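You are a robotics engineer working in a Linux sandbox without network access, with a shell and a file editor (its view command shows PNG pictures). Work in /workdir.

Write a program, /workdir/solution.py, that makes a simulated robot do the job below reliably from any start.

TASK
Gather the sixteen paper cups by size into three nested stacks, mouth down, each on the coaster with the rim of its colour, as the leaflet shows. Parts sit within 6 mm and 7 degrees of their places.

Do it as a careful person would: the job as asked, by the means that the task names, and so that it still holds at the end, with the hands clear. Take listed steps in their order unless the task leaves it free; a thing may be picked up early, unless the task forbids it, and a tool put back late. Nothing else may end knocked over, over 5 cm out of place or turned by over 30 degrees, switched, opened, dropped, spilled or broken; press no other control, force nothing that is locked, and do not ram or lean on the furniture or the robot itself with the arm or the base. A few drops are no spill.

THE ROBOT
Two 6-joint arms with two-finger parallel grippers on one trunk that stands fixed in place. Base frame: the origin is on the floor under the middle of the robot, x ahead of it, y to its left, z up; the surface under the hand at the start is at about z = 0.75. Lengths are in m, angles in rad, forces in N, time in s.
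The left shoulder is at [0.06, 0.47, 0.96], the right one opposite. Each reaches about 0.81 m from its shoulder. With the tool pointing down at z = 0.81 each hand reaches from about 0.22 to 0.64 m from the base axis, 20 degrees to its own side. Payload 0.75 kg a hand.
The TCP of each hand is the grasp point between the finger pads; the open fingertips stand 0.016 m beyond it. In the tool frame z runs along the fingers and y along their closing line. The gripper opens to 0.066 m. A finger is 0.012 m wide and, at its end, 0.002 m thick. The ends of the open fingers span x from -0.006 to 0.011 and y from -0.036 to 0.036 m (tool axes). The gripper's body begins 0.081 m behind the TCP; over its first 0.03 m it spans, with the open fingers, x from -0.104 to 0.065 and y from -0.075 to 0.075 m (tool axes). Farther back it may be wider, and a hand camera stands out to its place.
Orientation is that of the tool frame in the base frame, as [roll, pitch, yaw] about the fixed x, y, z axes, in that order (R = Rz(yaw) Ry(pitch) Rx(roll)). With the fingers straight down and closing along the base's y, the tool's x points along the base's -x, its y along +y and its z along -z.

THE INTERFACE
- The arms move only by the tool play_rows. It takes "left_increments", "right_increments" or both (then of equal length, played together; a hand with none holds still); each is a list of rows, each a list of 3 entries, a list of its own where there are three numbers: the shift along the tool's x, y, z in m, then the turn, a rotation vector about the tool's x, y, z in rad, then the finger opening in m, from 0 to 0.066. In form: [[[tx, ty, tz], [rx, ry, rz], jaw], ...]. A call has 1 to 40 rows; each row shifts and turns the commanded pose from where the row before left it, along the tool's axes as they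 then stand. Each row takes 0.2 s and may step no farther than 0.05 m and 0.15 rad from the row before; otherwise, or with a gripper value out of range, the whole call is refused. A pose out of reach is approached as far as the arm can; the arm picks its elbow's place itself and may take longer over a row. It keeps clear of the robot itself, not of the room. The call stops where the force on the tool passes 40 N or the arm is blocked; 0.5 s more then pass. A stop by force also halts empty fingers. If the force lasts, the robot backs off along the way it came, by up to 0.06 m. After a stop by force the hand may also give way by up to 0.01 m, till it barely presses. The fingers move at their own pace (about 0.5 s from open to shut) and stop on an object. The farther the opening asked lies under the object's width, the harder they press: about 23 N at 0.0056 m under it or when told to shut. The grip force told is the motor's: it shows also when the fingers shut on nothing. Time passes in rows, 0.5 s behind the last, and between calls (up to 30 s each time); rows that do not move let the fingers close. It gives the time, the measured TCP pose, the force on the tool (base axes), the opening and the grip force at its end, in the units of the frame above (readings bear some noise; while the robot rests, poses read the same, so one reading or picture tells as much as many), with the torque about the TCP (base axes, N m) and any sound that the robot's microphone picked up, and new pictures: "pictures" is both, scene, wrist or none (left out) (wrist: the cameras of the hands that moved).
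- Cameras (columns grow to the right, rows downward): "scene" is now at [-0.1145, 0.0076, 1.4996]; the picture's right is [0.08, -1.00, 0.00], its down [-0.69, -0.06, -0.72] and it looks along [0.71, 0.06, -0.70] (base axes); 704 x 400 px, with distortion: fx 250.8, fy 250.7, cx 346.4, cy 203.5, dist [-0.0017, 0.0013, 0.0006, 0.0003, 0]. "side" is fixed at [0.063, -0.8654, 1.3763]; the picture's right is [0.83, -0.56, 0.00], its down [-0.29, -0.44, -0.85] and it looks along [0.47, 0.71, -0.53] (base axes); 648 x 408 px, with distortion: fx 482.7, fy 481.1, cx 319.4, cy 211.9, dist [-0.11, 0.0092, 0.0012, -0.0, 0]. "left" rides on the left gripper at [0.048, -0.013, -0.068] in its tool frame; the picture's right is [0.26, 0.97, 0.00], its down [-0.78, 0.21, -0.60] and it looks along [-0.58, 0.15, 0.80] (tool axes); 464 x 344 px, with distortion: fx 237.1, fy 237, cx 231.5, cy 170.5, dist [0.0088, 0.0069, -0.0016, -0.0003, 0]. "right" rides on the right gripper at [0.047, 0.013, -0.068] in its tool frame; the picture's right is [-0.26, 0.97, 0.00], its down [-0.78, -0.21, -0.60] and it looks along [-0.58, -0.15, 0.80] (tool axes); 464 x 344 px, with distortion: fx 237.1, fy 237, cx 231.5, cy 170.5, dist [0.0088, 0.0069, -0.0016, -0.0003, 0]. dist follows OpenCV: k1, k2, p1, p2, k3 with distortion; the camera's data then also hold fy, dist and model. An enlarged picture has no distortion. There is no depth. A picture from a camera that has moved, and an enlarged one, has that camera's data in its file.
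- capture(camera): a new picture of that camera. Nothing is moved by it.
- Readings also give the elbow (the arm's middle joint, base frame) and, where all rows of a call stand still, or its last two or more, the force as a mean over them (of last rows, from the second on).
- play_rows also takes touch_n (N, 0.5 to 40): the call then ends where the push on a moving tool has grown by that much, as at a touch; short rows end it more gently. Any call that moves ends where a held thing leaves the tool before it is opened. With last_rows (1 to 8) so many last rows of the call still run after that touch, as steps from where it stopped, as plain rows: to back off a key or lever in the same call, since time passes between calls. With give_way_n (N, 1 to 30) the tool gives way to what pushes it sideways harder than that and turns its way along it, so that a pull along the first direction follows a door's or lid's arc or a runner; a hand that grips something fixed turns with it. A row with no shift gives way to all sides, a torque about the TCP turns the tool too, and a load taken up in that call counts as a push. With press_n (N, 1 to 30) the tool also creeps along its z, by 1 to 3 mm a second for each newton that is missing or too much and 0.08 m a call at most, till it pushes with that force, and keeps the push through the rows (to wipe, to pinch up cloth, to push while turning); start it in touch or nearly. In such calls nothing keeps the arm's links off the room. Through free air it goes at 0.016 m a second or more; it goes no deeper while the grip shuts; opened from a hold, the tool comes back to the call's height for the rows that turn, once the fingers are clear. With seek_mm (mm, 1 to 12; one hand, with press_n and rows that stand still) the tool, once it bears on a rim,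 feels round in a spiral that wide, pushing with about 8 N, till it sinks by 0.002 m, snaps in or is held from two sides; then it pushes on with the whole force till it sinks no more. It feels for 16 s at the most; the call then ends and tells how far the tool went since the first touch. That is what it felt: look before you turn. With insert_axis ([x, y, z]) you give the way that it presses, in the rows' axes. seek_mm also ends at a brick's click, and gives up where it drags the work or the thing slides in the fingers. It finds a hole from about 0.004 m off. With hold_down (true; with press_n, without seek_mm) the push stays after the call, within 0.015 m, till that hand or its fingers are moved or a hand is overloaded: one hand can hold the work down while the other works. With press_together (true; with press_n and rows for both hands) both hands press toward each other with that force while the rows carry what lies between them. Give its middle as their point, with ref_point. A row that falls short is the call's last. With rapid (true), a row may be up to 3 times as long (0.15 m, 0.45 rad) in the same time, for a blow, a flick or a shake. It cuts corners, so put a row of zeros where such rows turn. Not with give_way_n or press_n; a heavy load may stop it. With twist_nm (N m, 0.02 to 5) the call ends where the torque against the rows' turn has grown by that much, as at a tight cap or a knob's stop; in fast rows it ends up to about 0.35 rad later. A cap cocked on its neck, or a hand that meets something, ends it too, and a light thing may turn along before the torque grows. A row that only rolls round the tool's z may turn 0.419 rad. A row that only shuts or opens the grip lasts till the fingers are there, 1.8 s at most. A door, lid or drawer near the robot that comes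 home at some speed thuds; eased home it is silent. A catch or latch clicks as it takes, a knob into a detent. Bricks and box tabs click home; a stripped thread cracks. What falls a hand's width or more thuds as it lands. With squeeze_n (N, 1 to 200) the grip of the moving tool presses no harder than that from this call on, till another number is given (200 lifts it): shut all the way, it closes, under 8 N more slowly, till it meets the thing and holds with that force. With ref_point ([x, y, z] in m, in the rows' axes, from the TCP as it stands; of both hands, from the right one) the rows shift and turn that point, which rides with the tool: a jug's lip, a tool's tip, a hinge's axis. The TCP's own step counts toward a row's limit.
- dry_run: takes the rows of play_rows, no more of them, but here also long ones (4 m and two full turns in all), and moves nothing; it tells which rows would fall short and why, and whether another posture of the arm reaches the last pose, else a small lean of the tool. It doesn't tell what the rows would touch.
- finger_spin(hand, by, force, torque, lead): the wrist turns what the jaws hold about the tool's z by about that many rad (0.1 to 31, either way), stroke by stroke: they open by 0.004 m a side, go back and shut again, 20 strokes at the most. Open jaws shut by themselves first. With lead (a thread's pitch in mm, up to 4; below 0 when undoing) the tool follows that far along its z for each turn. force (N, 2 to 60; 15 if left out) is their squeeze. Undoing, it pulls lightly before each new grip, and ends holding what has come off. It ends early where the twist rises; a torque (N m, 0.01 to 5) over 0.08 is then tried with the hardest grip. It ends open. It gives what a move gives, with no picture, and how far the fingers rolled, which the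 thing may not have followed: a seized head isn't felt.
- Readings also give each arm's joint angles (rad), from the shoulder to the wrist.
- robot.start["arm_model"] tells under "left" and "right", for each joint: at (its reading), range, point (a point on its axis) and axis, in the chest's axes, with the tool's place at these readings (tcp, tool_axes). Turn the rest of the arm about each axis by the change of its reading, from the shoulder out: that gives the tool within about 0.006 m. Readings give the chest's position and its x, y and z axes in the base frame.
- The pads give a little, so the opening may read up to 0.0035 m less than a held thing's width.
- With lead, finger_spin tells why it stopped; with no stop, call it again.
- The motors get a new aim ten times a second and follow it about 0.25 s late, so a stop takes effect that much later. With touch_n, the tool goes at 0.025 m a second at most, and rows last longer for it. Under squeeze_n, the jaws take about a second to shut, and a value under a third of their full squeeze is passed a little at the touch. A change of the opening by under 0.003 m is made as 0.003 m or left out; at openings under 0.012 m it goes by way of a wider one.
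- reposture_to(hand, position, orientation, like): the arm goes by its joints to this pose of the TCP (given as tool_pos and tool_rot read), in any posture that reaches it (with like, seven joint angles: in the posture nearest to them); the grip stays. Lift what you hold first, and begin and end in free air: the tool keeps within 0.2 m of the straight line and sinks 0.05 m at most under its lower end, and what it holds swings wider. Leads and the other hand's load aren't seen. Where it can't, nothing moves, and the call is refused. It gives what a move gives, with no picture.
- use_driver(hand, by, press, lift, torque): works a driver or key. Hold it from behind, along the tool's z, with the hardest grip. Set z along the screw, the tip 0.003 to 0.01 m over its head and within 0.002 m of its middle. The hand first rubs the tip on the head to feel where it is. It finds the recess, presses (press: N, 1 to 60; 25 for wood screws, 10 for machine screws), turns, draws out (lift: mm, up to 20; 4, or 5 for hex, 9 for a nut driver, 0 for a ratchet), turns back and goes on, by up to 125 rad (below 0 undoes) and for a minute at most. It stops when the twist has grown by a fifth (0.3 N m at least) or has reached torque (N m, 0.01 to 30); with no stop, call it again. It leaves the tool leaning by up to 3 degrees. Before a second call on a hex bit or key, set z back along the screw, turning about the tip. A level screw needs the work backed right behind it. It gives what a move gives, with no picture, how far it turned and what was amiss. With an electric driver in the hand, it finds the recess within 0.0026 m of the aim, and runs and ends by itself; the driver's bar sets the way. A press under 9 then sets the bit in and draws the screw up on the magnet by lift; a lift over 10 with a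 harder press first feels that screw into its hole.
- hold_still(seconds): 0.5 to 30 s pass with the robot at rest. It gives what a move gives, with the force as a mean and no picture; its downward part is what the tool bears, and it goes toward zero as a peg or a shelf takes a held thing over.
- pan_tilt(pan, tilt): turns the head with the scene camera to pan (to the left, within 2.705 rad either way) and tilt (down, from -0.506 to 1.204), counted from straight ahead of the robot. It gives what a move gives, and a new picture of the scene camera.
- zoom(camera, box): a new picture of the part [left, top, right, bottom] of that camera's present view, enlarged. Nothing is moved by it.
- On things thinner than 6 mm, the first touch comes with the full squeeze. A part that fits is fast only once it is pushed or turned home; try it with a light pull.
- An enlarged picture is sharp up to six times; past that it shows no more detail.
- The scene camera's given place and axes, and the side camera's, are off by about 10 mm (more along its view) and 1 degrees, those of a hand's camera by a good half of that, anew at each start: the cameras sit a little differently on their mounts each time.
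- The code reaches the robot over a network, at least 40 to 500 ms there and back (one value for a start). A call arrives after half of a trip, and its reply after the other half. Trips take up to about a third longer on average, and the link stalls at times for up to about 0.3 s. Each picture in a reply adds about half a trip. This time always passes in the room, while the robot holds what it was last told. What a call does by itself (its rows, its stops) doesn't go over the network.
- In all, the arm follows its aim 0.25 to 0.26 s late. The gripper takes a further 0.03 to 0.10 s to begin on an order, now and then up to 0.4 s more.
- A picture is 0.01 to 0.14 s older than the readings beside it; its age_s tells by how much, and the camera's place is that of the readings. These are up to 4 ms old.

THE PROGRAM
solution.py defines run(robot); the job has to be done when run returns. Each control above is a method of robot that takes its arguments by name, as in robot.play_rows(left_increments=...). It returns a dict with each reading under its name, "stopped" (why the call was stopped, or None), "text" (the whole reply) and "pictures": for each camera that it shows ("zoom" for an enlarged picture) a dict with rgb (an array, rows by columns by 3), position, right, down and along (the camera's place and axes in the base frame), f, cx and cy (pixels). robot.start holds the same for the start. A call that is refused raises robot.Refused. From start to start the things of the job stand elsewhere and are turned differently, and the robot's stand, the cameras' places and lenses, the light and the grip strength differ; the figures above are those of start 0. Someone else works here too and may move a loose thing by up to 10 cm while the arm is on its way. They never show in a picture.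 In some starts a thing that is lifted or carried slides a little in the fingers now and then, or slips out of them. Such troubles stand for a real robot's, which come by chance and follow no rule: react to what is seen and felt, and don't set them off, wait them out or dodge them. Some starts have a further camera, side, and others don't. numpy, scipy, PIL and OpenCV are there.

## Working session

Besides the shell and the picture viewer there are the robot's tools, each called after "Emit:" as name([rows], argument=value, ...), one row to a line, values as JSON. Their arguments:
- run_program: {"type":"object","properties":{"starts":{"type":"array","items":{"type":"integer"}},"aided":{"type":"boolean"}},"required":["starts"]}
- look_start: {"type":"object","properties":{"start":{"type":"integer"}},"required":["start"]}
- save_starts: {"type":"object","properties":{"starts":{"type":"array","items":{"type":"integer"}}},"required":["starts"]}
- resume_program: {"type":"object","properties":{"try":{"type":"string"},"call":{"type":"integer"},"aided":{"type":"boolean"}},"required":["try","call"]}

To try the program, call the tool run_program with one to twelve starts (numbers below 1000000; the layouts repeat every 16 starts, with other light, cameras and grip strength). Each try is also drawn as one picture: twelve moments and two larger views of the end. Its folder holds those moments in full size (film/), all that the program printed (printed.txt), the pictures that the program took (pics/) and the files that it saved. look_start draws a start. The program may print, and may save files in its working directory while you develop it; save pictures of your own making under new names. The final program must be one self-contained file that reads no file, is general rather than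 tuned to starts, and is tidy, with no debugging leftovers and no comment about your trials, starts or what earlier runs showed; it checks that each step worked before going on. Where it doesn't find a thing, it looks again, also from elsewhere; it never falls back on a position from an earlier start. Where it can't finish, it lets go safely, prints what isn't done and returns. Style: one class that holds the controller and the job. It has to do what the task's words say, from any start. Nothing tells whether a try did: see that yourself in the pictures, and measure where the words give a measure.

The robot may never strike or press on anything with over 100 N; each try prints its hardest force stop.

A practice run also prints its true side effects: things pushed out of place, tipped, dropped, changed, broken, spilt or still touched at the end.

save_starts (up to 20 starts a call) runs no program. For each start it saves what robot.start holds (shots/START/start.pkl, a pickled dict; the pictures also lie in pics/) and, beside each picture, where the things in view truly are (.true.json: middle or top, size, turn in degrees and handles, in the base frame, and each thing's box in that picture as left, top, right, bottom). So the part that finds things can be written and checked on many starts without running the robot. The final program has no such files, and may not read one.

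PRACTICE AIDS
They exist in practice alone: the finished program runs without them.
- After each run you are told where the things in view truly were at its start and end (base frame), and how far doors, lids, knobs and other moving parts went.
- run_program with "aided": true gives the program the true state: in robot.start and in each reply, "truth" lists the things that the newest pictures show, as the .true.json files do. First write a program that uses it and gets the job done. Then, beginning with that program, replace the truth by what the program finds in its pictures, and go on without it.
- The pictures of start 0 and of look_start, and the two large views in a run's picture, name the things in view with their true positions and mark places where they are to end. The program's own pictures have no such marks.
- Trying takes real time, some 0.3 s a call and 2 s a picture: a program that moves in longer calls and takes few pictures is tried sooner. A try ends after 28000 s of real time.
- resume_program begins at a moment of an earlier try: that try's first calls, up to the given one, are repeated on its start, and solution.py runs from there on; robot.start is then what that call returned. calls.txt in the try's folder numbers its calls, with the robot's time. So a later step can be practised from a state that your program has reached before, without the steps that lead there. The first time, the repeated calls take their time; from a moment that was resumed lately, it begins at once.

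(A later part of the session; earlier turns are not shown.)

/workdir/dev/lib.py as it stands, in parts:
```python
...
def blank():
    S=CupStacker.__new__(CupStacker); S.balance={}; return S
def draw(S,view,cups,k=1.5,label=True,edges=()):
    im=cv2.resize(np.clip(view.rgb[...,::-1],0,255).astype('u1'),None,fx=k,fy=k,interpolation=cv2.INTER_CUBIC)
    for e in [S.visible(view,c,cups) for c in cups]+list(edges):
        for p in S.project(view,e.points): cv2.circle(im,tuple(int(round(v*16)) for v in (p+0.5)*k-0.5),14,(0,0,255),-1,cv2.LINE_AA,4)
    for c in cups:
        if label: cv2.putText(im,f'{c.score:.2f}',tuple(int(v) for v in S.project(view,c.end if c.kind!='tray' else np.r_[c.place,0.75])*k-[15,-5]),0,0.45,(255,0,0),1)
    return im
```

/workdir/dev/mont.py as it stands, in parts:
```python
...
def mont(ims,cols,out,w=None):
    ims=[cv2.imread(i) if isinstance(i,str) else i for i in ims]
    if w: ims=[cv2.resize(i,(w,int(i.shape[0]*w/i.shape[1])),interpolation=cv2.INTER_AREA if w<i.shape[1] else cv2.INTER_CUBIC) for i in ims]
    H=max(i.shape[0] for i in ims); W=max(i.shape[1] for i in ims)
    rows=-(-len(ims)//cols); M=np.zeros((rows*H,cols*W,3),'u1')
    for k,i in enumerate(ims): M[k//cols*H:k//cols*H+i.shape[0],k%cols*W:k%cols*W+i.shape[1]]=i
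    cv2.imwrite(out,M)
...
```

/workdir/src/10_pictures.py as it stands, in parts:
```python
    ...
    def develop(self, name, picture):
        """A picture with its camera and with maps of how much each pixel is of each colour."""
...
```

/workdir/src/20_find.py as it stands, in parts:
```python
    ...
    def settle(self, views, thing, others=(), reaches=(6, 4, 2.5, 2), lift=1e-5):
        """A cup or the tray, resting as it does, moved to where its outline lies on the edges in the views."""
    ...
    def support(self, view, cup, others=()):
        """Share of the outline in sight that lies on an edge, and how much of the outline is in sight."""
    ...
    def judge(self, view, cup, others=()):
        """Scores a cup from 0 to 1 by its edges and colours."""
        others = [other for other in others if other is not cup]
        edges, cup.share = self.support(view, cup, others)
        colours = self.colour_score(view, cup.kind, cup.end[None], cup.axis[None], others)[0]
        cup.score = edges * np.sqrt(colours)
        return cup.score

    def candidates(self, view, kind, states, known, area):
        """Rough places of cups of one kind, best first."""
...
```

```bash
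cd /workdir && cat src/30_arm.py src/40_room.py
```

```text
    # ---------------------------------------------------------------- the arms' geometry

    def new_arm(self, hand):
        """An arm's measures from the robot's model. Its joints are counted as those of the right arm."""
        start = self.robot.start
        model = start["arm_model"][hand]
        points, at = np.array(model["point"]), np.array(model["at"])
        sign = np.sign(model["axis"][0][2])
        flip, used = np.array([sign, 1, 1, sign, 1, sign]), [0, 1, 3, 4, 5, 6]
        limits = np.sort(np.array(model["range"])[used] * flip[:, None], 1)
        upper = points[3] - points[1]
        outward = about(2, sign * at[0])[:, 0]
        arm = Data(name=hand, sign=sign, flip=flip, used=used, low=limits[:, 0], high=limits[:, 1],
                   shoulder=points[1] + start["chest position"], upper=length(upper),
                   bend=np.arctan2(dot(upper, outward), upper[2]) - at[1], fore=length(points[5] - points[3]),
                   hand=length(model["tcp"] - points[5]), errors=ARM_USUAL.copy(), doubt=np.diag(ARM_DOUBT ** 2),
                   shots=[], tips=[], way=np.zeros(6), jaw=OPEN, held=None, command=None, local=np.eye(4))
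        arm.joints = np.array(start[hand + "_joint angles"])[used] * flip
        arm.mount = np.linalg.inv(self.forward(arm, arm.joints)) @ self.develop(hand, start["pictures"][hand]).told
        arm.rest = self.inverse(arm, self.pointing(arm.shoulder + [0.14, -0.05 * sign, 0.16], -0.2 * sign, 0.3))[0]
        return arm

    @staticmethod
    def pointing(position, heading, tilt, roll=0.0):
        """Tool pose with the fingers tilted from straight down towards a heading."""
        return frame(about(2, heading) @ about(1, np.pi - tilt) @ about(2, roll), position)

    @staticmethod
    def links(arm, q):
        """Elbow, wrist and tool pose at the joint angles q."""
        base = about(2, q[..., 0])
        elbow = arm.shoulder + arm.upper * (base @ about(1, q[..., 1] + arm.bend))[..., 2]
        fore = base @ about(1, q[..., 1] + q[..., 2])
        wrist = elbow + arm.fore * fore[..., 2]
        tool = fore @ about(2, q[..., 3]) @ about(1, q[..., 4]) @ about(2, q[..., 5])
        return elbow, wrist, frame(tool, wrist + arm.hand * tool[..., 2])

    def forward(self, arm, q):
        return self.links(arm, q)[2]

    @staticmethod
    def inverse(arm, pose):
        """Joint angles for tool poses, and whether the wrist gets there."""
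        wrist = pose[..., :3, 3] - arm.hand * pose[..., :3, 2] - arm.shoulder
        far = np.minimum(length(wrist), arm.upper + arm.fore - 1e-4)
        heading = np.arctan2(wrist[..., 1], wrist[..., 0])
        slope = np.arctan2(length(wrist[..., :2]), wrist[..., 2])
        first = np.arccos(np.clip((arm.upper ** 2 + far ** 2 - arm.fore ** 2) / (2 * arm.upper * far), -1, 1))
        second = np.arccos(np.clip((arm.fore ** 2 + far ** 2 - arm.upper ** 2) / (2 * arm.fore * far), -1, 1))
        rest = np.swapaxes(about(2, heading) @ about(1, slope + second), -1, -2) @ pose[..., :3, :3]
        q = np.stack([heading, slope - first - arm.bend, first + second + arm.bend,
                      np.arctan2(rest[..., 1, 2], rest[..., 0, 2]), np.arccos(np.clip(rest[..., 2, 2], -1, 1)),
                      np.arctan2(rest[..., 2, 1], -rest[..., 2, 0])], -1)
        return q, length(wrist) <= far

    @staticmethod
    def loads(arm, q):
        """Gravity's pull on each joint, in parts of the most it can be."""
        fore = about(1, q[..., 1] + q[..., 2])
        rolled = fore @ about(2, q[..., 3])
        pull = np.cross((rolled @ about(1, q[..., 4]))[..., 2], -UP)
        elbow = 0.8 * fore[..., 0, 2] + 0.2 * pull[..., 1]
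        none = 0 * elbow
        return np.stack([none, 0.5 * np.sin(q[..., 1] + arm.bend) + 0.5 * elbow, elbow,
                         dot(pull, fore[..., 2]), dot(pull, rolled[..., 1]), none], -1)

    def slack(self, arm, q, way, errors):
        """How far each joint truly is from its reading."""
        return errors[12:18] + errors[18:24] * self.loads(arm, q) + errors[24:30] * way

    @staticmethod
    def stand(arm, errors):
        """Where the arm's own frame lies in the frame of the table."""
        return frame(np.eye(3), arm.shoulder) @ nudge(errors[:6]) @ frame(np.eye(3), -arm.shoulder)

    def true_pose(self, arm, q=None):
        """Where the tool truly is at joint readings (left out: the present ones)."""
        q, way = (arm.joints, arm.way) if q is None else (q, 0)
        return arm.local @ self.stand(arm, arm.errors) @ self.forward(arm, q + self.slack(arm, q, way, arm.errors))

    def joints_for(self, arm, pose):
        """Joint readings that truly put the tool at poses, and how far (rad) each is from any limit."""
        q, reached = self.inverse(arm, np.linalg.inv(arm.local @ self.stand(arm, arm.errors)) @ pose)
        q = q - self.slack(arm, q, 0, arm.errors)
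        low = np.maximum(arm.low, [-9, -9, arm.bend + 0.14, -9, 0.15, -9])
        return q, np.where(reached, np.minimum(q - low, arm.high - 0.03 - q).min(-1), -1)

    @staticmethod
    def camera_on_hand(arm, errors):
        return nudge(errors[6:12]) @ arm.mount

    def learn(self, arm):
        """Fits the arm's errors to all the places that its camera was seen to be in."""
        q, way, seen, sharp = (np.array([getattr(shot, key) for shot in arm.shots])
                               for key in ("joints", "way", "pose", "sharp"))

        def residuals(change):
            errors = ARM_USUAL + change
            tools = self.stand(arm, errors) @ self.forward(arm, q + self.slack(arm, q, way, errors))
            off = np.einsum("nij,nj->ni", sharp, gap(seen, tools @ self.camera_on_hand(arm, errors)))
            return (off / (1 + dot(off, off) / 25)[:, None] ** 0.25).ravel()

        change, arm.doubt = fit(residuals, arm.errors - ARM_USUAL, ARM_DOUBT)
        arm.errors = ARM_USUAL + change

    # ---------------------------------------------------------------- moving the arms

    def take(self, reply):
        """Keeps a reply's readings."""
        self.reply = reply
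        for arm in self.arms:
            joints = np.array(reply[arm.name + "_joint angles"])[arm.used] * arm.flip
            arm.way = np.clip(arm.way + (joints - arm.joints) * (abs(joints - arm.joints) > 0.0015) / 0.002, -1, 1)
            arm.joints = joints
        return reply

    def lead(self, arm, q, way):
        """By how much each joint's aim must differ from its reading to move it the given way against friction."""
        load = self.loads(arm, q)
        middle = np.array([0, -0.006, 0, 0, -0.001, 0]) + np.array([0, -0.0225, -0.0045, -0.009, 0, 0]) * load
        width = np.array([0.0028, 0, 0.003, 0.003, 0.004, 0.003]) + np.array([0, 0.0225, 0.006, 0, 0, 0]) * abs(load)
        return middle + way * width

    def anchor(self, arm):
        """Makes the commanded pose a known one again, in free air."""
        aim = arm.joints + self.lead(arm, arm.joints, 0)
        pose = self.forward(arm, aim)
        self.take(self.robot.reposture_to(hand=arm.name, position=pose[:3, 3].tolist(),
                                          orientation=Rotation.from_matrix(pose[:3, :3]).as_euler("xyz").tolist()))
        arm.command = aim

    def send(self, arm, aims, **options):
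        """Plays one row for each of the joint aims, or more where a step is too long for one."""
        q = [arm.command]
        for aim in aims:
            step = gap(self.forward(arm, q[-1]), self.forward(arm, aim))
            parts = int(max(length(step[:3]) / 0.045, length(step[3:]) / 0.135, abs(aim - q[-1]).max() / 0.2)) + 1
            q += list(np.linspace(q[-1], aim, parts + 1)[1:])
        poses = self.forward(arm, np.array(q))
        steps = np.linalg.inv(poses[:-1]) @ poses[1:]
        rows = [[step[:3, 3].tolist(), turn_of(step[:3, :3]).tolist(), float(arm.jaw)] for step in steps]
        for first in range(0, len(rows), 40):
            reply = self.take(self.robot.play_rows(**{arm.name + "_increments": rows[first:first + 40]}, **options))
            arm.command = q[min(first + 40, len(rows))]
            if reply["stopped"]:
                arm.command = None
                raise Trouble(f"the {arm.name} arm was stopped: {reply['stopped']}")

    def follow(self, arm, path, speed, **options):
        """Goes through joint readings at a speed in m/s, setting out and arriving gently."""
        path = np.vstack([arm.joints, path])
        steps = gap(self.forward(arm, path[:-1]), self.forward(arm, path[1:]))
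        spans = np.maximum.reduce([length(steps[:, :3]), 0.3 * length(steps[:, 3:]), 0.2 * abs(np.diff(path, axis=0)).max(1)])
        along = np.r_[0, np.cumsum(spans + 1e-9)]
        count = int(along[-1] / (0.2 * speed)) + 3
        pace = np.minimum(1, np.minimum(np.arange(count) + 1, count - np.arange(count)) / 3)
        marks = np.r_[0, np.cumsum(pace)] / pace.sum() * along[-1]
        q = np.stack([np.interp(marks, along, column) for column in path.T], 1)
        ahead = q[np.minimum(np.arange(count) + 3, count)] - q[np.clip(np.arange(count), 0, max(count - 3, 0))]
        way = np.clip(ahead / 0.003, -1, 1)
        aims = q[1:] + self.lead(arm, q[1:], way)
        self.send(arm, np.vstack([q[0] + self.lead(arm, q[0], way[0]), aims]), **options)

    def line(self, arm, start, goal):
        """Joint readings along the straight way between two tool poses."""
        step = gap(start, goal)
        shares = np.linspace(0, 1, int(length(step[:3]) / 0.01 + length(step[3:]) / 0.1) + 2)[1:, None]
        q, room = self.joints_for(arm, frame(turn(shares * step[3:]) @ start[:3, :3], start[:3, 3] + shares * step[:3]))
        if room.min() < -0.06 or abs(np.diff(np.vstack([self.joints_for(arm, start)[0], q]), axis=0)).max() > 0.6:
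            raise Trouble(f"the {arm.name} arm cannot go straight there")
        return q

    def slide(self, arm, goal, speed=0.05, **options):
        self.follow(arm, self.line(arm, self.true_pose(arm), goal), speed, **options)

    def trim(self, arm, goal, within=(0.001, 0.001, 0.0015), tries=4):
        """Works off what friction left of the way to a pose; gives the shift that is still missing."""
        for _ in range(tries):
            missing = gap(self.true_pose(arm), goal)
            if (abs(missing[:3]) < within).all() and length(missing[3:]) < 0.015:
                break
            error = self.joints_for(arm, goal)[0] - arm.errors[24:30] * arm.way - arm.joints
            way = np.sign(error) * (abs(error) > [0.0008, 0.0012, 0.0015, 0.003, 0.003, 0.006])
            offset, edge = arm.command - arm.joints, self.lead(arm, arm.joints, 0.8 * way)
            edge = np.where(way * (offset - edge) > 0, offset, edge)
            aim = np.where(way != 0, arm.joints + edge + error, arm.command)
            self.send(arm, [(arm.command + aim) / 2, aim, aim])
        return gap(self.true_pose(arm), goal)[:3]

    def grip(self, arm, jaw, **options):
        """Sets the fingers with the arm at rest; gives their opening."""
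        arm.jaw = jaw
        self.send(arm, [arm.command], **options)
        return self.reply[arm.name + "_gripper_width"]

    # ---------------------------------------------------------------- room to move

    def map_clutter(self, views):
        """Maps the table top, and the room that things other than the cups and the tray may take up on it."""
        cell, corner = 0.01, np.array([0.1, -0.85, TABLE + 0.005])
        grid = corner + cell * np.moveaxis(np.mgrid[0:85, 0:170, 0:32], 0, -1)
        ground = grid[:, :, 0].reshape(-1, 3) - 0.005 * UP
        bare, doubtful = np.zeros(len(ground), bool), np.zeros(len(ground), bool)
        solid = np.ones(grid.shape[:3], bool)
        things = self.all_cups()
        for view in views:
            pixels = self.project(view, ground)
            table = cv2.medianBlur(view.colour["table"].astype(np.float32), 5)
            seen = self.sample(table, pixels) > 0.5
            bare |= seen
            if view.name == "scene":
                other = self.inside(view, pixels) & ~seen & (self.tray_distance(ground) > 0.012)
                for cup in things:
                    other &= ~self.hidden(ground, view.pose[:3, 3], cup, 0.006)
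                doubtful |= other
            solid[solid] = self.sample(cv2.erode(table, np.ones((5, 5))), self.project(view, grid[solid])) < 0.5
        bare, doubtful = bare.reshape(grid.shape[:2]), doubtful.reshape(grid.shape[:2])
        patches, _ = ndimage.label(ndimage.binary_opening(bare))
        largest = np.argwhere(patches == np.bincount(patches[patches > 0]).argmax())
        top = cv2.fillConvexPoly(np.zeros(bare.shape, np.uint8), cv2.convexHull(largest[:, ::-1].astype(np.int32)), 1) > 0
        behind = np.maximum.accumulate(ndimage.binary_erosion(top, iterations=3), 0)
        taken = ndimage.binary_opening(doubtful & ~bare & behind, np.ones((2, 2)))
        solid = np.logical_and.accumulate(ndimage.binary_closing(solid, np.ones((1, 1, 3))) | solid, 2) & taken[..., None]
        solid[:13, :, :9] = True
        self.clutter = Data(cell=cell, corner=corner, solid=solid,
                            distance=cell * (ndimage.distance_transform_edt(~solid) - 0.5),
                            free=cell * ndimage.distance_transform_edt(top & ~taken))

    def tray_distance(self, points):
        local = (points - np.r_[self.tray.place, TABLE]) @ about(2, self.tray.yaw)
        beyond = abs(local) - [TRAY.length, TRAY.width, TRAY.rim]
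        return length(np.maximum(beyond, 0)) + np.minimum(beyond.max(-1), 0)

    @staticmethod
    def cup_distance(cup, points):
        size = CUPS[cup.kind]
        offset = points - cup.end
        along = offset @ cup.axis
        radial = np.sqrt(np.maximum(dot(offset, offset) - along ** 2, 0))
        side = radial - size.end - (size.wall - size.end) * np.clip(along / size.height, 0, 1)
        ends = np.maximum(-along, along - size.height)
        body = np.hypot(np.maximum(side, 0), np.maximum(ends, 0)) + np.minimum(np.maximum(side, ends), 0)
        return np.minimum(body, np.hypot(radial - size.lip, along - size.height + size.roll) - size.roll)

    def clearance(self, points, radii, cups, ground=True):
        """Least distance of sets of balls (the last but one axis runs through a set) from all that stands about."""
        cells = np.moveaxis((points - self.clutter.corner) / self.clutter.cell, -1, 0)
        distance = ndimage.map_coordinates(self.clutter.distance, cells, order=1, mode="nearest")
        distance += self.clutter.cell * np.maximum(cells[2] - self.clutter.distance.shape[2], 0)
        if ground:
            distance = np.minimum(distance, np.minimum(points[..., 2] - TABLE, self.tray_distance(points)))
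        low = points[..., 2] - radii < max([cup.end[2] for cup in cups], default=0) + 0.12
        near, least = points[low], distance[low]
        for cup in cups:
            least = np.minimum(least, self.cup_distance(cup, near))
        distance[low] = least
        return (distance - radii).min(-1)

    @staticmethod
    def hand_balls(jaw):
        finger = FINGER + [0, jaw / 2, 0, 0]
        return np.vstack([PALM, finger, finger * [1, -1, 1, 1]])

    @staticmethod
    def cup_balls(kind):
        """Balls that fill a cup, in its own frame: from the closed end, z towards the mouth."""
        size, angle = CUPS[kind], np.arange(10) * np.pi / 5
        return np.array([[(radius - ball) * np.cos(a), (radius - ball) * np.sin(a), z, ball] for a in angle
                         for radius, z, ball in ((size.end + 0.002, 0.009, 0.01),
                                                 ((size.end + size.wall) / 2 + 0.001, size.height / 2, 0.014),
                                                 (size.lip + 0.003, size.height - 0.007, 0.008))])

    def arm_clearance(self, arm, q, cups, laden=True):
        """Least distance of the forearm, the hand and what it holds from everything else, at joint readings."""
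        tool = self.true_pose(arm, q)
        balls = self.hand_balls(OPEN)
        if laden and arm.held is not None:
            load = self.cup_balls(arm.held.kind)
            balls = np.vstack([balls, np.c_[carry(arm.held.pose, load[:, :3]), load[:, 3]]])
        elbow, wrist, _ = self.links(arm, q)
        fore = wrist[:, None] + np.array([0.17, 0.35, 0.55, 0.8])[:, None] * (elbow - wrist)[:, None]
        return self.clearance(np.concatenate([carry(tool, balls[:, :3]), fore], 1), np.r_[balls[:, 3], [0.045] * 4], cups)

    def raised(self, arm, q, height):
        """Joint readings with the tool at least that high, drawn in as far as the arm's length demands."""
        pose = self.true_pose(arm, q)
        if pose[2, 3] >= height:
            return q
        pose[2, 3] = height
        inward = unit((arm.shoulder - pose[:3, 3] + arm.hand * pose[:3, 2]) * [1, 1, 0])
        options, room = self.joints_for(arm, moved(np.tile(pose, (16, 1, 1)), np.outer(np.arange(16) * 0.01, inward)))
        good = (room > 0) & (abs(options - q).max(1) < 1.2)
        return options[good.argmax()] if good.any() else q - [0, (height - self.true_pose(arm, q)[2, 3]) / 0.55, 0, 0, 0, 0]

    def travel(self, arm, goal, speed=0.2):
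        """Goes to joint readings by the lowest way that keeps clear of everything."""
        cups, best = self.all_cups(), (-np.inf, None)
        ends = self.arm_clearance(arm, np.array([arm.joints, goal]), cups)
        for height in TABLE + np.array([0, 0.1, 0.13, 0.16, 0.19, 0.22, 0.25, 0.28, 0.32, 0.37]):
            corners = [arm.joints, self.raised(arm, arm.joints, height), self.raised(arm, goal, height), goal]
            path = np.vstack([np.linspace(a, b, int(abs(b - a).max() / 0.025) + 2)[1:] for a, b in zip(corners, corners[1:])])
            places = self.true_pose(arm, path)[:, :3, 3]
            wanted = np.minimum.reduce([np.full(len(path), 0.03), ends[0] + 0.3 * length(places - places[0]) - 0.003,
                                        ends[1] + 0.3 * length(places - places[-1]) - 0.003])
            spare = (self.arm_clearance(arm, path, cups) - wanted).min()
            if spare > best[0]:
                best = (spare, path)
            if spare >= 0:
                break
        if best[0] < -0.015:
            raise Trouble(f"no clear way for the {arm.name} arm")
        self.follow(arm, best[1], speed)
```

```bash
cd /workdir && cat src/50_survey.py dev/rec.py dev/x1.py dev/lib.py dev/mont.py
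```

```text
    # ---------------------------------------------------------------- looking with the head

    def all_cups(self):
        """The cups that stand about: the loose ones and those in the stacks."""
        return self.loose + [cup for stack in self.stacks.values() for cup in stack]

    def missing(self):
        cups = self.all_cups() + [arm.held for arm in self.arms if arm.held is not None]
        return {kind: size.count - sum(cup.kind == kind for cup in cups) for kind, size in CUPS.items()}

    def head_zoom(self, points):
        """An enlarged picture of the scene camera that shows the points."""
        pixels = self.project(self.head, points)
        middle, span = (pixels.min(0) + pixels.max(0)) / 2, np.ptp(pixels, axis=0)
        span = self.head.size * np.clip((span / self.head.size).max(), 1 / 6, 1) - 1
        corner = np.clip(middle - span / 2, 0, self.head.size - 1 - span)
        reply = self.robot.zoom(camera="scene", box=np.r_[corner, corner + span].tolist())
        view = self.develop("scene", reply["pictures"]["zoom"])
        view.pose = self.head.pose
        return view

    @staticmethod
    def extent(thing):
        """Corners of a box around a cup or the tray."""
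        box = np.array([[x, y, z] for x in (-1, 1) for y in (-1, 1) for z in (0, 1)])
        if thing.kind == "tray":
            return carry(frame(about(2, thing.yaw), np.r_[thing.place, TABLE]), box * [TRAY.length + 0.01, TRAY.width + 0.01, 0.02])
        return np.r_[thing.place, TABLE] + box * [0.055, 0.055, thing.floor - TABLE + CUPS[thing.kind].height]

    def closeups(self, things):
        """Pictures at the best magnification that together show the things."""
        views, left = [], sorted(things, key=lambda thing: thing.place[1])
        while left:
            points, later = self.extent(left[0]), []
            for thing in left[1:]:
                both = np.vstack([points, self.extent(thing)])
                if (np.ptp(self.project(self.head, both), axis=0) < self.head.size / 5).all():
                    points = both
                else:
                    later.append(thing)
            views.append(self.head_zoom(points))
            left = later
        return views

    def overview(self, margin):
        """A picture of all that is known on the table, with a margin; gives it and the area that it covers."""
        places = np.array([thing.place for thing in self.all_cups() + [self.tray]])
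        area = np.c_[np.maximum(places.min(0) - margin, [0.2, -0.8]), np.minimum(places.max(0) + margin, [0.85, 0.8])]
        corners = np.vstack([self.extent(thing) for thing in self.all_cups() + [self.tray]]
                            + [[[x, y, TABLE] for x in area[0] for y in np.clip(area[1], *np.sort(places[:, 1])[[0, -1]] + [-margin, margin])]])
        return self.head_zoom(corners), area

    def best_view(self, views, thing):
        corners = self.extent(thing)
        return max(views, key=lambda view: self.inside(view, self.project(view, corners), -5).mean() + 1e-5 * view.f[0])

    def first_survey(self):
        """Finds the tray and the cups, and from the standing cups how the scene camera truly hangs over the table."""
        self.head = self.develop("scene", self.take(self.robot.pan_tilt(pan=-0.08, tilt=0.88))["pictures"]["scene"])
        area = np.array([[0.24, 0.78], [-0.62, 0.52]])
        wide = self.head_zoom(np.array([[x, y, TABLE] for x in area[0] for y in area[1]]))
        cups = self.detect(wide, [], self.missing(), ["down"], area, 0.4)
        if len(cups) < 3:
            raise Trouble("no standing cups in sight")
        views = [wide] + self.closeups(cups)
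        for reaches in ((8, 6, 4, 3), (3, 2, 2)):
            cups, _ = self.adjust(views, cups, [1e-5, 1e-5, 0.02, 0.02, 0.02, 1e-5], [0.03] * len(cups), reaches)
            cups = [cup for cup in cups if self.judge(self.best_view(views, cup), cup, cups) > 0.6]
        self.head.pose, self.loose = wide.pose, cups
        self.tray = self.settle([wide], self.search_tray(wide, area, np.arange(72) * np.pi / 36), cups, (8, 6, 4, 3))
        self.find_missing(wide, area)
        self.tray = self.settle(self.closeups([self.tray]), self.tray, self.all_cups())
        return wide

    def find_missing(self, wide, area):
        """Adds the cups that a view shows beside the known ones, each checked in a close picture."""
        for _ in range(2):
            if not any(self.missing().values()):
                return
            spare = {kind: count + (count > 0) for kind, count in self.missing().items()}
            new = self.detect(wide, self.all_cups(), spare, ["down", "up", "side"], area, 0.4)
            views, known = self.closeups(new), self.all_cups()
            new = [self.reconsider(self.best_view(views, cup), cup, known + new) for cup in new]
            for cup in sorted(new, key=lambda cup: -cup.score):
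                if cup.score > 0.55 and self.missing()[cup.kind] > 0 and not any(self.clash(cup, other) for other in self.all_cups()):
                    self.loose.append(cup)

    def reconsider(self, view, cup, others):
        """The best reading of a cup from a close picture: where it was thought to be, or lying some other way."""
        others = [other for other in others if other is not cup]
        best = self.settle([view], cup, others)
        if self.judge(view, best, others) < 0.8:
            area = cup.place[:, None] + [-0.05, 0.05]
            missing = {kind: int(kind == cup.kind) for kind in CUPS}
            for rival in self.detect(view, others, missing, ["down", "up", "side"], area, best.score):
                best = rival
        return best

    # ---------------------------------------------------------------- looking with a hand

    def hand_view(self, arm):
        """A new picture of a hand's camera, placed by the arm's model."""
        self.send(arm, [arm.command] * 2)
        view = self.develop(arm.name, self.robot.capture(camera=arm.name)["pictures"][arm.name])
        view.pose = view.told = self.true_pose(arm) @ self.camera_on_hand(arm, arm.errors)
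        return view

    def in_view(self, view, things):
        return [thing for thing in things if self.visible(view, thing, things, 16).share > 0.15]

    def locate(self, arm, view, doubt):
        """Finds a hand camera's true place from the known things in its picture, and learns the arm's errors by it."""
        things = self.loose + [stack[-1] for stack in self.stacks.values() if stack] + [self.tray]
        if doubt > 0.02:
            self.aim(view, things[:-1], doubt)
        prior = [doubt / 5] * 3 + [doubt / 2] * 3
        for reaches in ((10, 7, 5) if doubt > 0.02 else (5, 4), (3, 2, 2)):
            things = self.in_view(view, things)
            if len(things) < 2:
                return False
            things, spread = self.adjust([view], things, prior, [0.0005] * len(things), reaches)
            fits = np.array([self.support(view, thing, things) for thing in things])
            things = [thing for thing, (share, _) in zip(things, fits) if share > 0.55]
        good = fits[:, 0] > 0.55
        if good.sum() < 2 or fits[good, 1].sum() < max(1.2, 0.6 * fits[:, 1].sum()):
            view.pose = view.told
            return False
        sharp = np.linalg.cholesky(np.linalg.inv(spread + np.diag([0.0004] * 3 + [0.0015] * 3) ** 2)).T
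        arm.shots.append(Data(joints=arm.joints, way=arm.way, pose=view.pose, sharp=sharp))
        self.learn(arm)
        return True

    def calibrate(self, arm):
        """Looks at the cups from postures that differ in every joint; gives the views that could be placed."""
        views, middle = [], np.mean([cup.place for cup in self.loose], 0)
        for x, across, height, swing, tilt, roll in (
                (0.36, 0.16, 0.26, 0.0, 0.1, 0.0), (0.42, 0.08, 0.23, 0.4, 0.5, -0.5), (0.5, 0.2, 0.22, -0.6, 0.5, 0.5),
                (0.34, 0.3, 0.22, 0.3, 0.25, 0.9), (0.5, 0.05, 0.24, 0.0, 0.65, 1.4), (0.48, 0.12, 0.22, 0.5, 0.8, 2.6),
                (0.45, 0.32, 0.25, 0.9, 0.7, 2.0), (0.4, 0.12, 0.22, -1.0, 0.6, -1.2), (0.5, 0.1, 0.23, -0.4, 0.75, -2.6),
                (0.3, 0.1, 0.21, -0.3, 0.3, -0.6)):
            place = np.array([x, 0.5 * middle[1] - arm.sign * across, TABLE + height])
            heading = np.arctan2(*(place - arm.shoulder)[1::-1])
            q, room = self.joints_for(arm, self.pointing(place, heading + arm.sign * swing, tilt, arm.sign * roll))
            if room < 0.05 or self.arm_clearance(arm, q[None], self.all_cups())[0] < 0.04:
                continue
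            self.travel(arm, q)
            view = self.hand_view(arm)
            if self.locate(arm, view, 0.2 if len(arm.shots) < 2 else 0.08):
                views.append(view)
        self.travel(arm, arm.rest)
        return views


import pickle, time, traceback
np.set_printoptions(precision=4, suppress=True, linewidth=200)
def dump(S,name='state.pkl'):
    def plain(o):
        if isinstance(o,Data): return Data(**{k:plain(v) for k,v in vars(o).items() if k not in ('colour','covered')})
        if isinstance(o,list): return [plain(x) for x in o]
        if isinstance(o,dict): return {k:plain(v) for k,v in o.items()}
        return o
    pickle.dump(plain({k:v for k,v in vars(S).items() if k not in ('robot','reply') and not callable(v)}),open(name,'wb'))
def run(robot):
    S=CupStacker(robot); t=time.time()
    S.prepare()
    print(len(S.loose),' '.join(f'{c.kind[0]}{c.state[0]}{c.score:.2f}' for c in S.loose),round(time.time()-t))
    for a in S.arms: print(len(a.shots),(a.errors[6:18]*1000).round(),(np.sqrt(np.diag(a.doubt))[6:9]*1000).round(1))
    dump(S)
import glob, pickle, time, sys
sys.path.insert(0,'/workdir/dev')
from mont import mont
exec(''.join(open(f).read() for f in sorted(glob.glob('/workdir/src/*.py'))))
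np.set_printoptions(precision=4, suppress=True, linewidth=170)
def blank():
    S=CupStacker.__new__(CupStacker); S.balance={}; return S
def draw(S,view,cups,k=1.5,label=True,edges=()):
    im=cv2.resize(np.clip(view.rgb[...,::-1],0,255).astype('u1'),None,fx=k,fy=k,interpolation=cv2.INTER_CUBIC)
    for e in [S.visible(view,c,cups) for c in cups]+list(edges):
        for p in S.project(view,e.points): cv2.circle(im,tuple(int(round(v*16)) for v in (p+0.5)*k-0.5),14,(0,0,255),-1,cv2.LINE_AA,4)
    for c in cups:
        if label: cv2.putText(im,f'{c.score:.2f}',tuple(int(v) for v in S.project(view,c.end if c.kind!='tray' else np.r_[c.place,0.75])*k-[15,-5]),0,0.45,(255,0,0),1)
    return im
import sys, cv2, numpy as np
def mont(ims,cols,out,w=None):
    ims=[cv2.imread(i) if isinstance(i,str) else i for i in ims]
    if w: ims=[cv2.resize(i,(w,int(i.shape[0]*w/i.shape[1])),interpolation=cv2.INTER_AREA if w<i.shape[1] else cv2.INTER_CUBIC) for i in ims]
    H=max(i.shape[0] for i in ims); W=max(i.shape[1] for i in ims)
    rows=-(-len(ims)//cols); M=np.zeros((rows*H,cols*W,3),'u1')
    for k,i in enumerate(ims): M[k//cols*H:k//cols*H+i.shape[0],k%cols*W:k%cols*W+i.shape[1]]=i
    cv2.imwrite(out,M)
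if __name__=='__main__':
    mont(sys.argv[3:],int(sys.argv[1]),'pics/m.png',int(sys.argv[2]) or None)
```

View /workdir/start0/pics/000_scene.png

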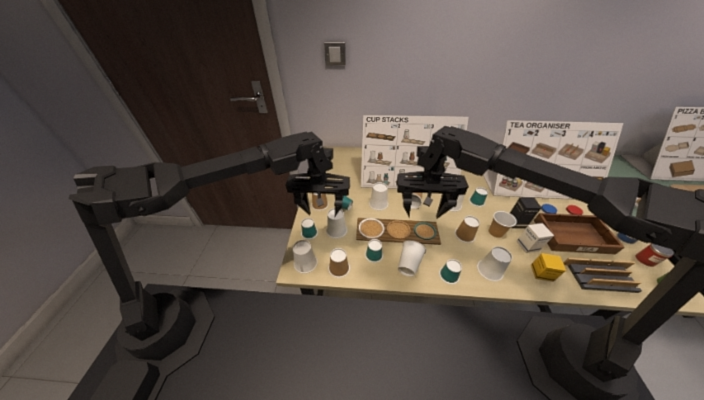

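```bash
cd /workdir && ls runs/007_start6 runs/007_start6/pics && cat runs/007_start6/printed.txt && cat runs/007_start6/calls.txt | head -100
```

```text
runs/007_start6:
calls.txt
film
film.png
pics
printed.txt
solution.py
state.pkl

runs/007_start6/pics:
000_left.json
000_left.png
000_right.json
000_right.png
000_scene.json
000_scene.png
000_side.json
000_side.png
006_scene.json
006_scene.png
007_zoom.json
007_zoom.png
008_zoom.json
008_zoom.png
009_zoom.json
009_zoom.png
010_zoom.json
010_zoom.png
011_zoom.json
011_zoom.png
012_zoom.json
012_zoom.png
013_zoom.json
013_zoom.png
014_zoom.json
014_zoom.png
016_zoom.json
016_zoom.png
017_zoom.json
017_zoom.png
021_left.json
021_left.png
025_left.json
025_left.png
029_left.json
029_left.png
032_left.json
032_left.png
036_left.json
036_left.png
040_left.json
040_left.png
044_left.json
044_left.png
048_left.json
048_left.png
052_left.json
052_left.png
056_left.json
056_left.png
062_right.json
062_right.png
066_right.json
066_right.png
069_right.json
069_right.png
15 wd0.86 bd0.95 bd0.95 bd0.92 td0.92 td0.87 td0.89 wd0.75 wd0.73 wd0.77 wd0.68 td0.70 ts0.90 bu0.89 bs0.87 41
10 [  1.   6.   3.  -1. -13.  -0.  14.   1.  -9. -29.  16.  -8.] [0.4 0.3 1.1]
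3 [ -2.  -6.   3.   1.  -3.  -5.  10.  -0.  -1.  26.   6. -95.] [1.1 1.2 2.7]
1 0.9 s reposture_to
2 4.0 s play_rows
3 4.9 s reposture_to
4 10.9 s play_rows
5 12.2 s pan_tilt
6 12.5 s zoom
7 13.2 s zoom
8 13.6 s zoom
9 13.9 s zoom
10 14.3 s zoom
11 14.6 s zoom
12 14.9 s zoom
13 18.7 s zoom
14 19.0 s zoom
15 20.1 s zoom
16 24.1 s play_rows
17 25.2 s play_rows
18 25.4 s capture
19 29.0 s play_rows
20 30.1 s play_rows
21 30.4 s capture
22 35.7 s play_rows
23 36.8 s play_rows
24 37.0 s capture
25 39.5 s play_rows
26 40.6 s play_rows
27 40.9 s capture
28 44.0 s play_rows
29 45.2 s play_rows
30 45.4 s capture
31 48.5 s play_rows
32 49.6 s play_rows
33 49.8 s capture
34 52.7 s play_rows
35 53.8 s play_rows
36 54.0 s capture
37 58.8 s play_rows
38 60.0 s play_rows
39 60.1 s capture
40 65.4 s play_rows
41 66.5 s play_rows
42 66.7 s capture
43 71.0 s play_rows
44 72.2 s play_rows
45 72.4 s capture
46 76.8 s play_rows
47 81.0 s play_rows
48 82.1 s play_rows
49 82.3 s capture
50 86.6 s play_rows
51 87.7 s play_rows
52 87.9 s capture
53 91.4 s play_rows
54 92.5 s play_rows
55 92.7 s capture
56 97.8 s play_rows
```

```bash
cd /workdir && python3 dev/mont.py 2 704 runs/007_start6/pics/007_zoom.png runs/007_start6/pics/014_zoom.png runs/007_start6/pics/016_zoom.png runs/007_start6/pics/017_zoom.png; cat runs/007_start6/pics/007_zoom.json
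```

```text
{"position": [-0.1211, -0.007, 1.4898], "right": [-0.0806, -0.9967, 0.0], "down": [-0.769, 0.0622, -0.6362], "along": [0.6341, -0.0513, -0.7716], "f": 494.5, "cx": 356.1, "cy": 181.1, "age_s": 0.097}
```

View /workdir/pics/m.png

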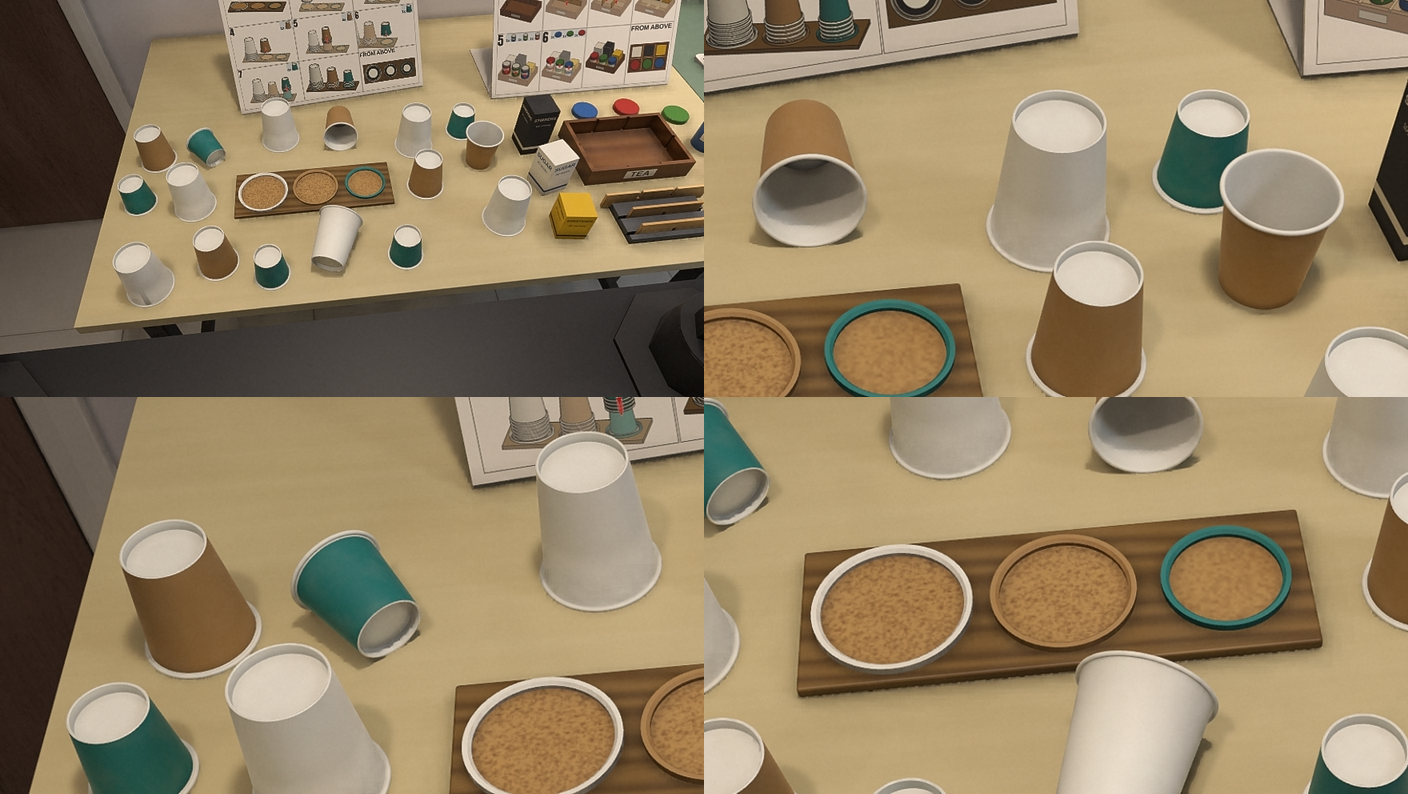

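```bash
cd /workdir && cat > dev/t9.py <<'EOF'
exec(open('/workdir/dev/lib.py').read())
import json
def pic(path):
    j=json.load(open(path+'.json')); j['rgb']=cv2.imread(path+'.png')[...,::-1].copy(); return j
st=pickle.load(open('runs/007_start6/state.pkl','rb'))
S=blank(); S.__dict__.update(st)
v=S.develop('scene',pic('runs/007_start6/pics/007_zoom')); v.pose=S.head.pose
print(S.balance)
area = np.array([[0.24, 0.78], [-0.62, 0.52]])
c=S.candidates(v,'white',['down','up','side'],S.loose,area)
for k in c[:14]:
    k2=S.settle([v],k,S.loose); S.judge(v,k2,S.loose)
    print(k.state,k.place,round(k.yaw,2),round(k.score,2),'->',k2.place,round(k2.yaw,2),round(k2.score,2),S.support(v,k2,S.loose))
v2=S.develop('scene',pic('runs/007_start6/pics/017_zoom'))
ims=[draw(S,v,S.loose,1),cv2.cvtColor((v.colour['white']*255).astype('u1'),8),cv2.cvtColor((v2.colour['white']*255).astype('u1'),8),cv2.cvtColor((v.colour['table']*255).astype('u1'),8)]
mont(ims,2,'pics/m.png')
L=np.log(v2.rgb+8)
for p in [(440,300),(400,350),(480,330),(200,30),(600,330),(100,350),(300,100)]:
    r,g,b=L[p[1],p[0]]; print(p,v2.rgb[p[1],p[0]],round(r-g,3),round(g-b,3))
EOF
python3 dev/t9.py
```

```text
{'left': array([0.9567, 1.    , 0.9943], dtype=float32), 'right': array([0.9868, 1.    , 0.9784], dtype=float32), 'scene': array([0.9531, 1.    , 1.    ], dtype=float32)}
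side [ 0.36 -0.01] 6.02 0.87 -> [ 0.3571 -0.0113] 5.95 0.37 (0.3993307177976073, np.float64(1.0))
side [ 0.35 -0.01] 2.88 0.74 -> [ 0.3505 -0.0085] 3.06 0.37 (0.42506184969638444, np.float64(1.0))
side [ 0.35 -0.02] 4.71 0.7 -> [ 0.3447 -0.0253] 4.67 0.09 (0.11084018171797594, np.float64(1.0))
up [ 0.345 -0.01 ] 0.0 0.68 -> [ 0.3356 -0.0095] -0.0 0.22 (0.3193112104086251, np.float64(1.0))
side [ 0.48 -0.44] 2.36 0.67 -> [ 0.4801 -0.445 ] 2.39 0.27 (0.36151788783141364, np.float64(1.0))
side [ 0.34 -0.01] 1.31 0.66 -> [0.3443 0.0022] 1.19 0.24 (0.3257708885339139, np.float64(1.0))
down [ 0.345 -0.01 ] 0.0 0.66 -> [ 0.3469 -0.0087] 0.0 0.23 (0.30116481168900255, np.float64(1.0))
side [ 0.375 -0.015] 1.31 0.63 -> [ 0.3772 -0.0085] 1.29 0.25 (0.3361893842838142, np.float64(1.0))
up [0.74  0.155] 0.0 0.61 -> [0.7435 0.1514] -0.0 0.26 (0.34740604891249555, np.float64(0.8902439024390244))
side [ 0.545 -0.185] 1.31 0.6 -> [ 0.554  -0.1909] 1.05 0.19 (0.23269025801334853, np.float64(0.5333333333333333))
down [0.75  0.155] 0.0 0.59 -> [0.753  0.1553] -0.0 0.28 (0.36899486257140485, np.float64(0.8913043478260869))
side [ 0.545 -0.185] 0.26 0.59 -> [ 0.5189 -0.1819] 0.15 0.45 (0.5949650088494475, np.float64(0.358695652173913))
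side [0.585 0.085] 0.26 0.58 -> [0.5773 0.0876] 0.22 0.15 (0.2066586889653794, np.float64(0.8043478260869565))
side [0.34 0.31] 5.24 0.58 -> [0.334  0.3043] 5.23 0.0 (0.0, np.float64(0.5833333333333334))
(440, 300) [213.6213 210.5255 191.4117] 0.014 0.092
(400, 350) [213.5149 211.9862 192.0365] 0.007 0.095
(480, 330) [177.3217 176.0672 161.546 ] 0.007 0.082
(200, 30) [145.7459 139.1542 115.0372] 0.044 0.179
(600, 330) [182.7915 166.5241 122.8869] 0.089 0.288
(100, 350) [177.4899 162.9556 116.7451] 0.082 0.315
(300, 100) [185.9211 171.9802 127.0919] 0.075 0.287
```

View /workdir/pics/m.png

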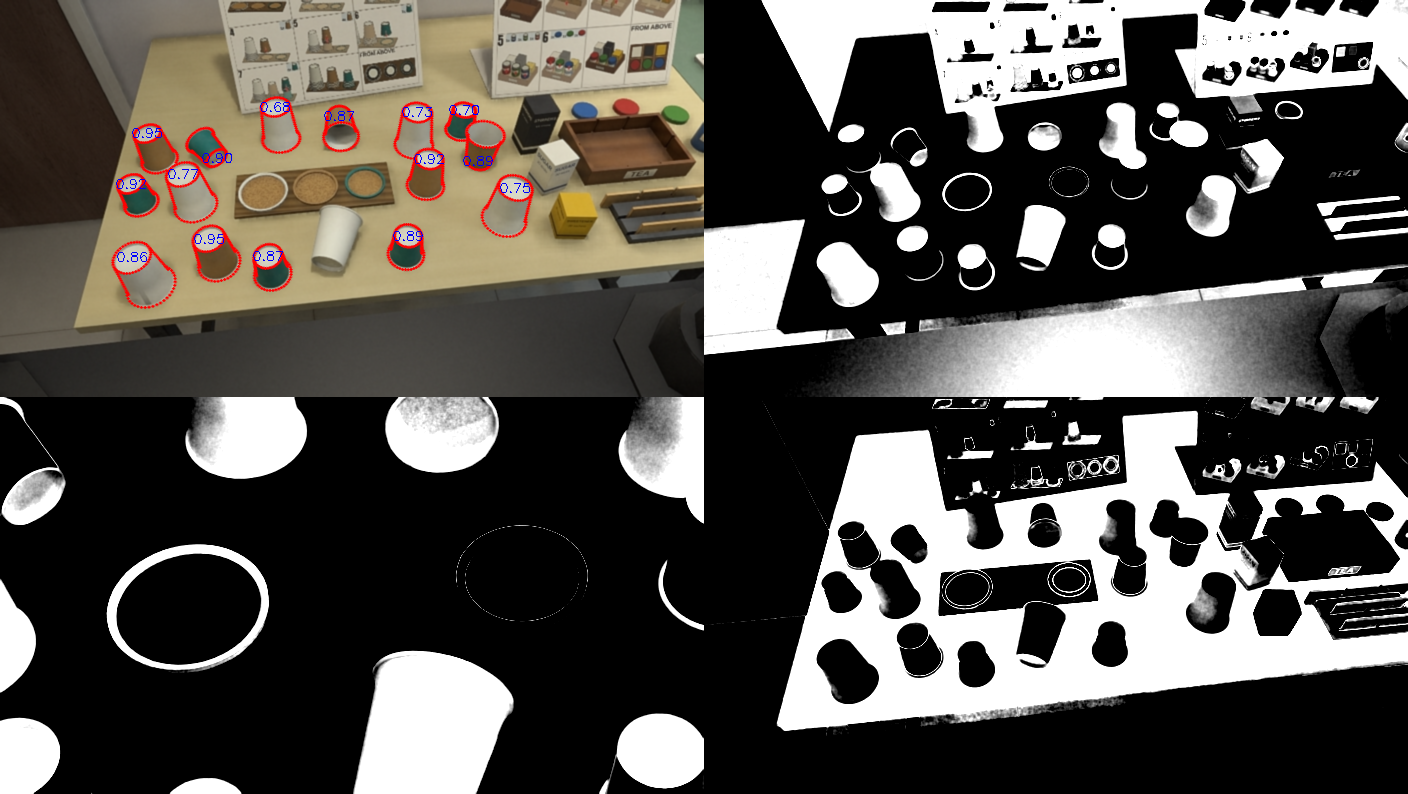

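```bash
cd /workdir && cat >> dev/t9.py <<'EOF'
k2=S.settle([v],c[0],S.loose)
im=draw(S,v,S.loose+[k2],5,False)
im2=draw(S,v,S.loose+[c[0]],5,False)
mont([im[950:1450,1200:2200],im2[950:1450,1200:2200]],1,'pics/m.png')
for r in [(6,4,2.5,2),(3,2.5,2,2),(2,2,2,2,2,2)]:
    k2=S.settle([v],c[0],S.loose,r); print(k2.place,k2.yaw,S.support(v,k2,S.loose))
print(S.head.pose,S.head.told)
EOF
python3 dev/t9.py | tail -12
```

```text
(100, 350) [177.4899 162.9556 116.7451] 0.082 0.315
(300, 100) [185.9211 171.9802 127.0919] 0.075 0.287
[ 0.3571 -0.0113] 5.947012253954871 (0.3993307177976073, np.float64(1.0))
[ 0.3573 -0.0108] 6.007107231104293 (0.3682077714088406, np.float64(1.0))
[ 0.3567 -0.0108] 5.999953240872556 (0.3869687405092183, np.float64(1.0))
[[-0.0804 -0.7617  0.6429 -0.1296]
 [-0.9967  0.069  -0.0429 -0.015 ]
 [-0.0117 -0.6442 -0.7647  1.4953]
 [ 0.      0.      0.      1.    ]] [[-0.0805 -0.7691  0.6341 -0.1211]
 [-0.9968  0.0621 -0.0512 -0.007 ]
 [ 0.     -0.6361 -0.7716  1.4898]
 [ 0.      0.      0.      1.    ]]
```

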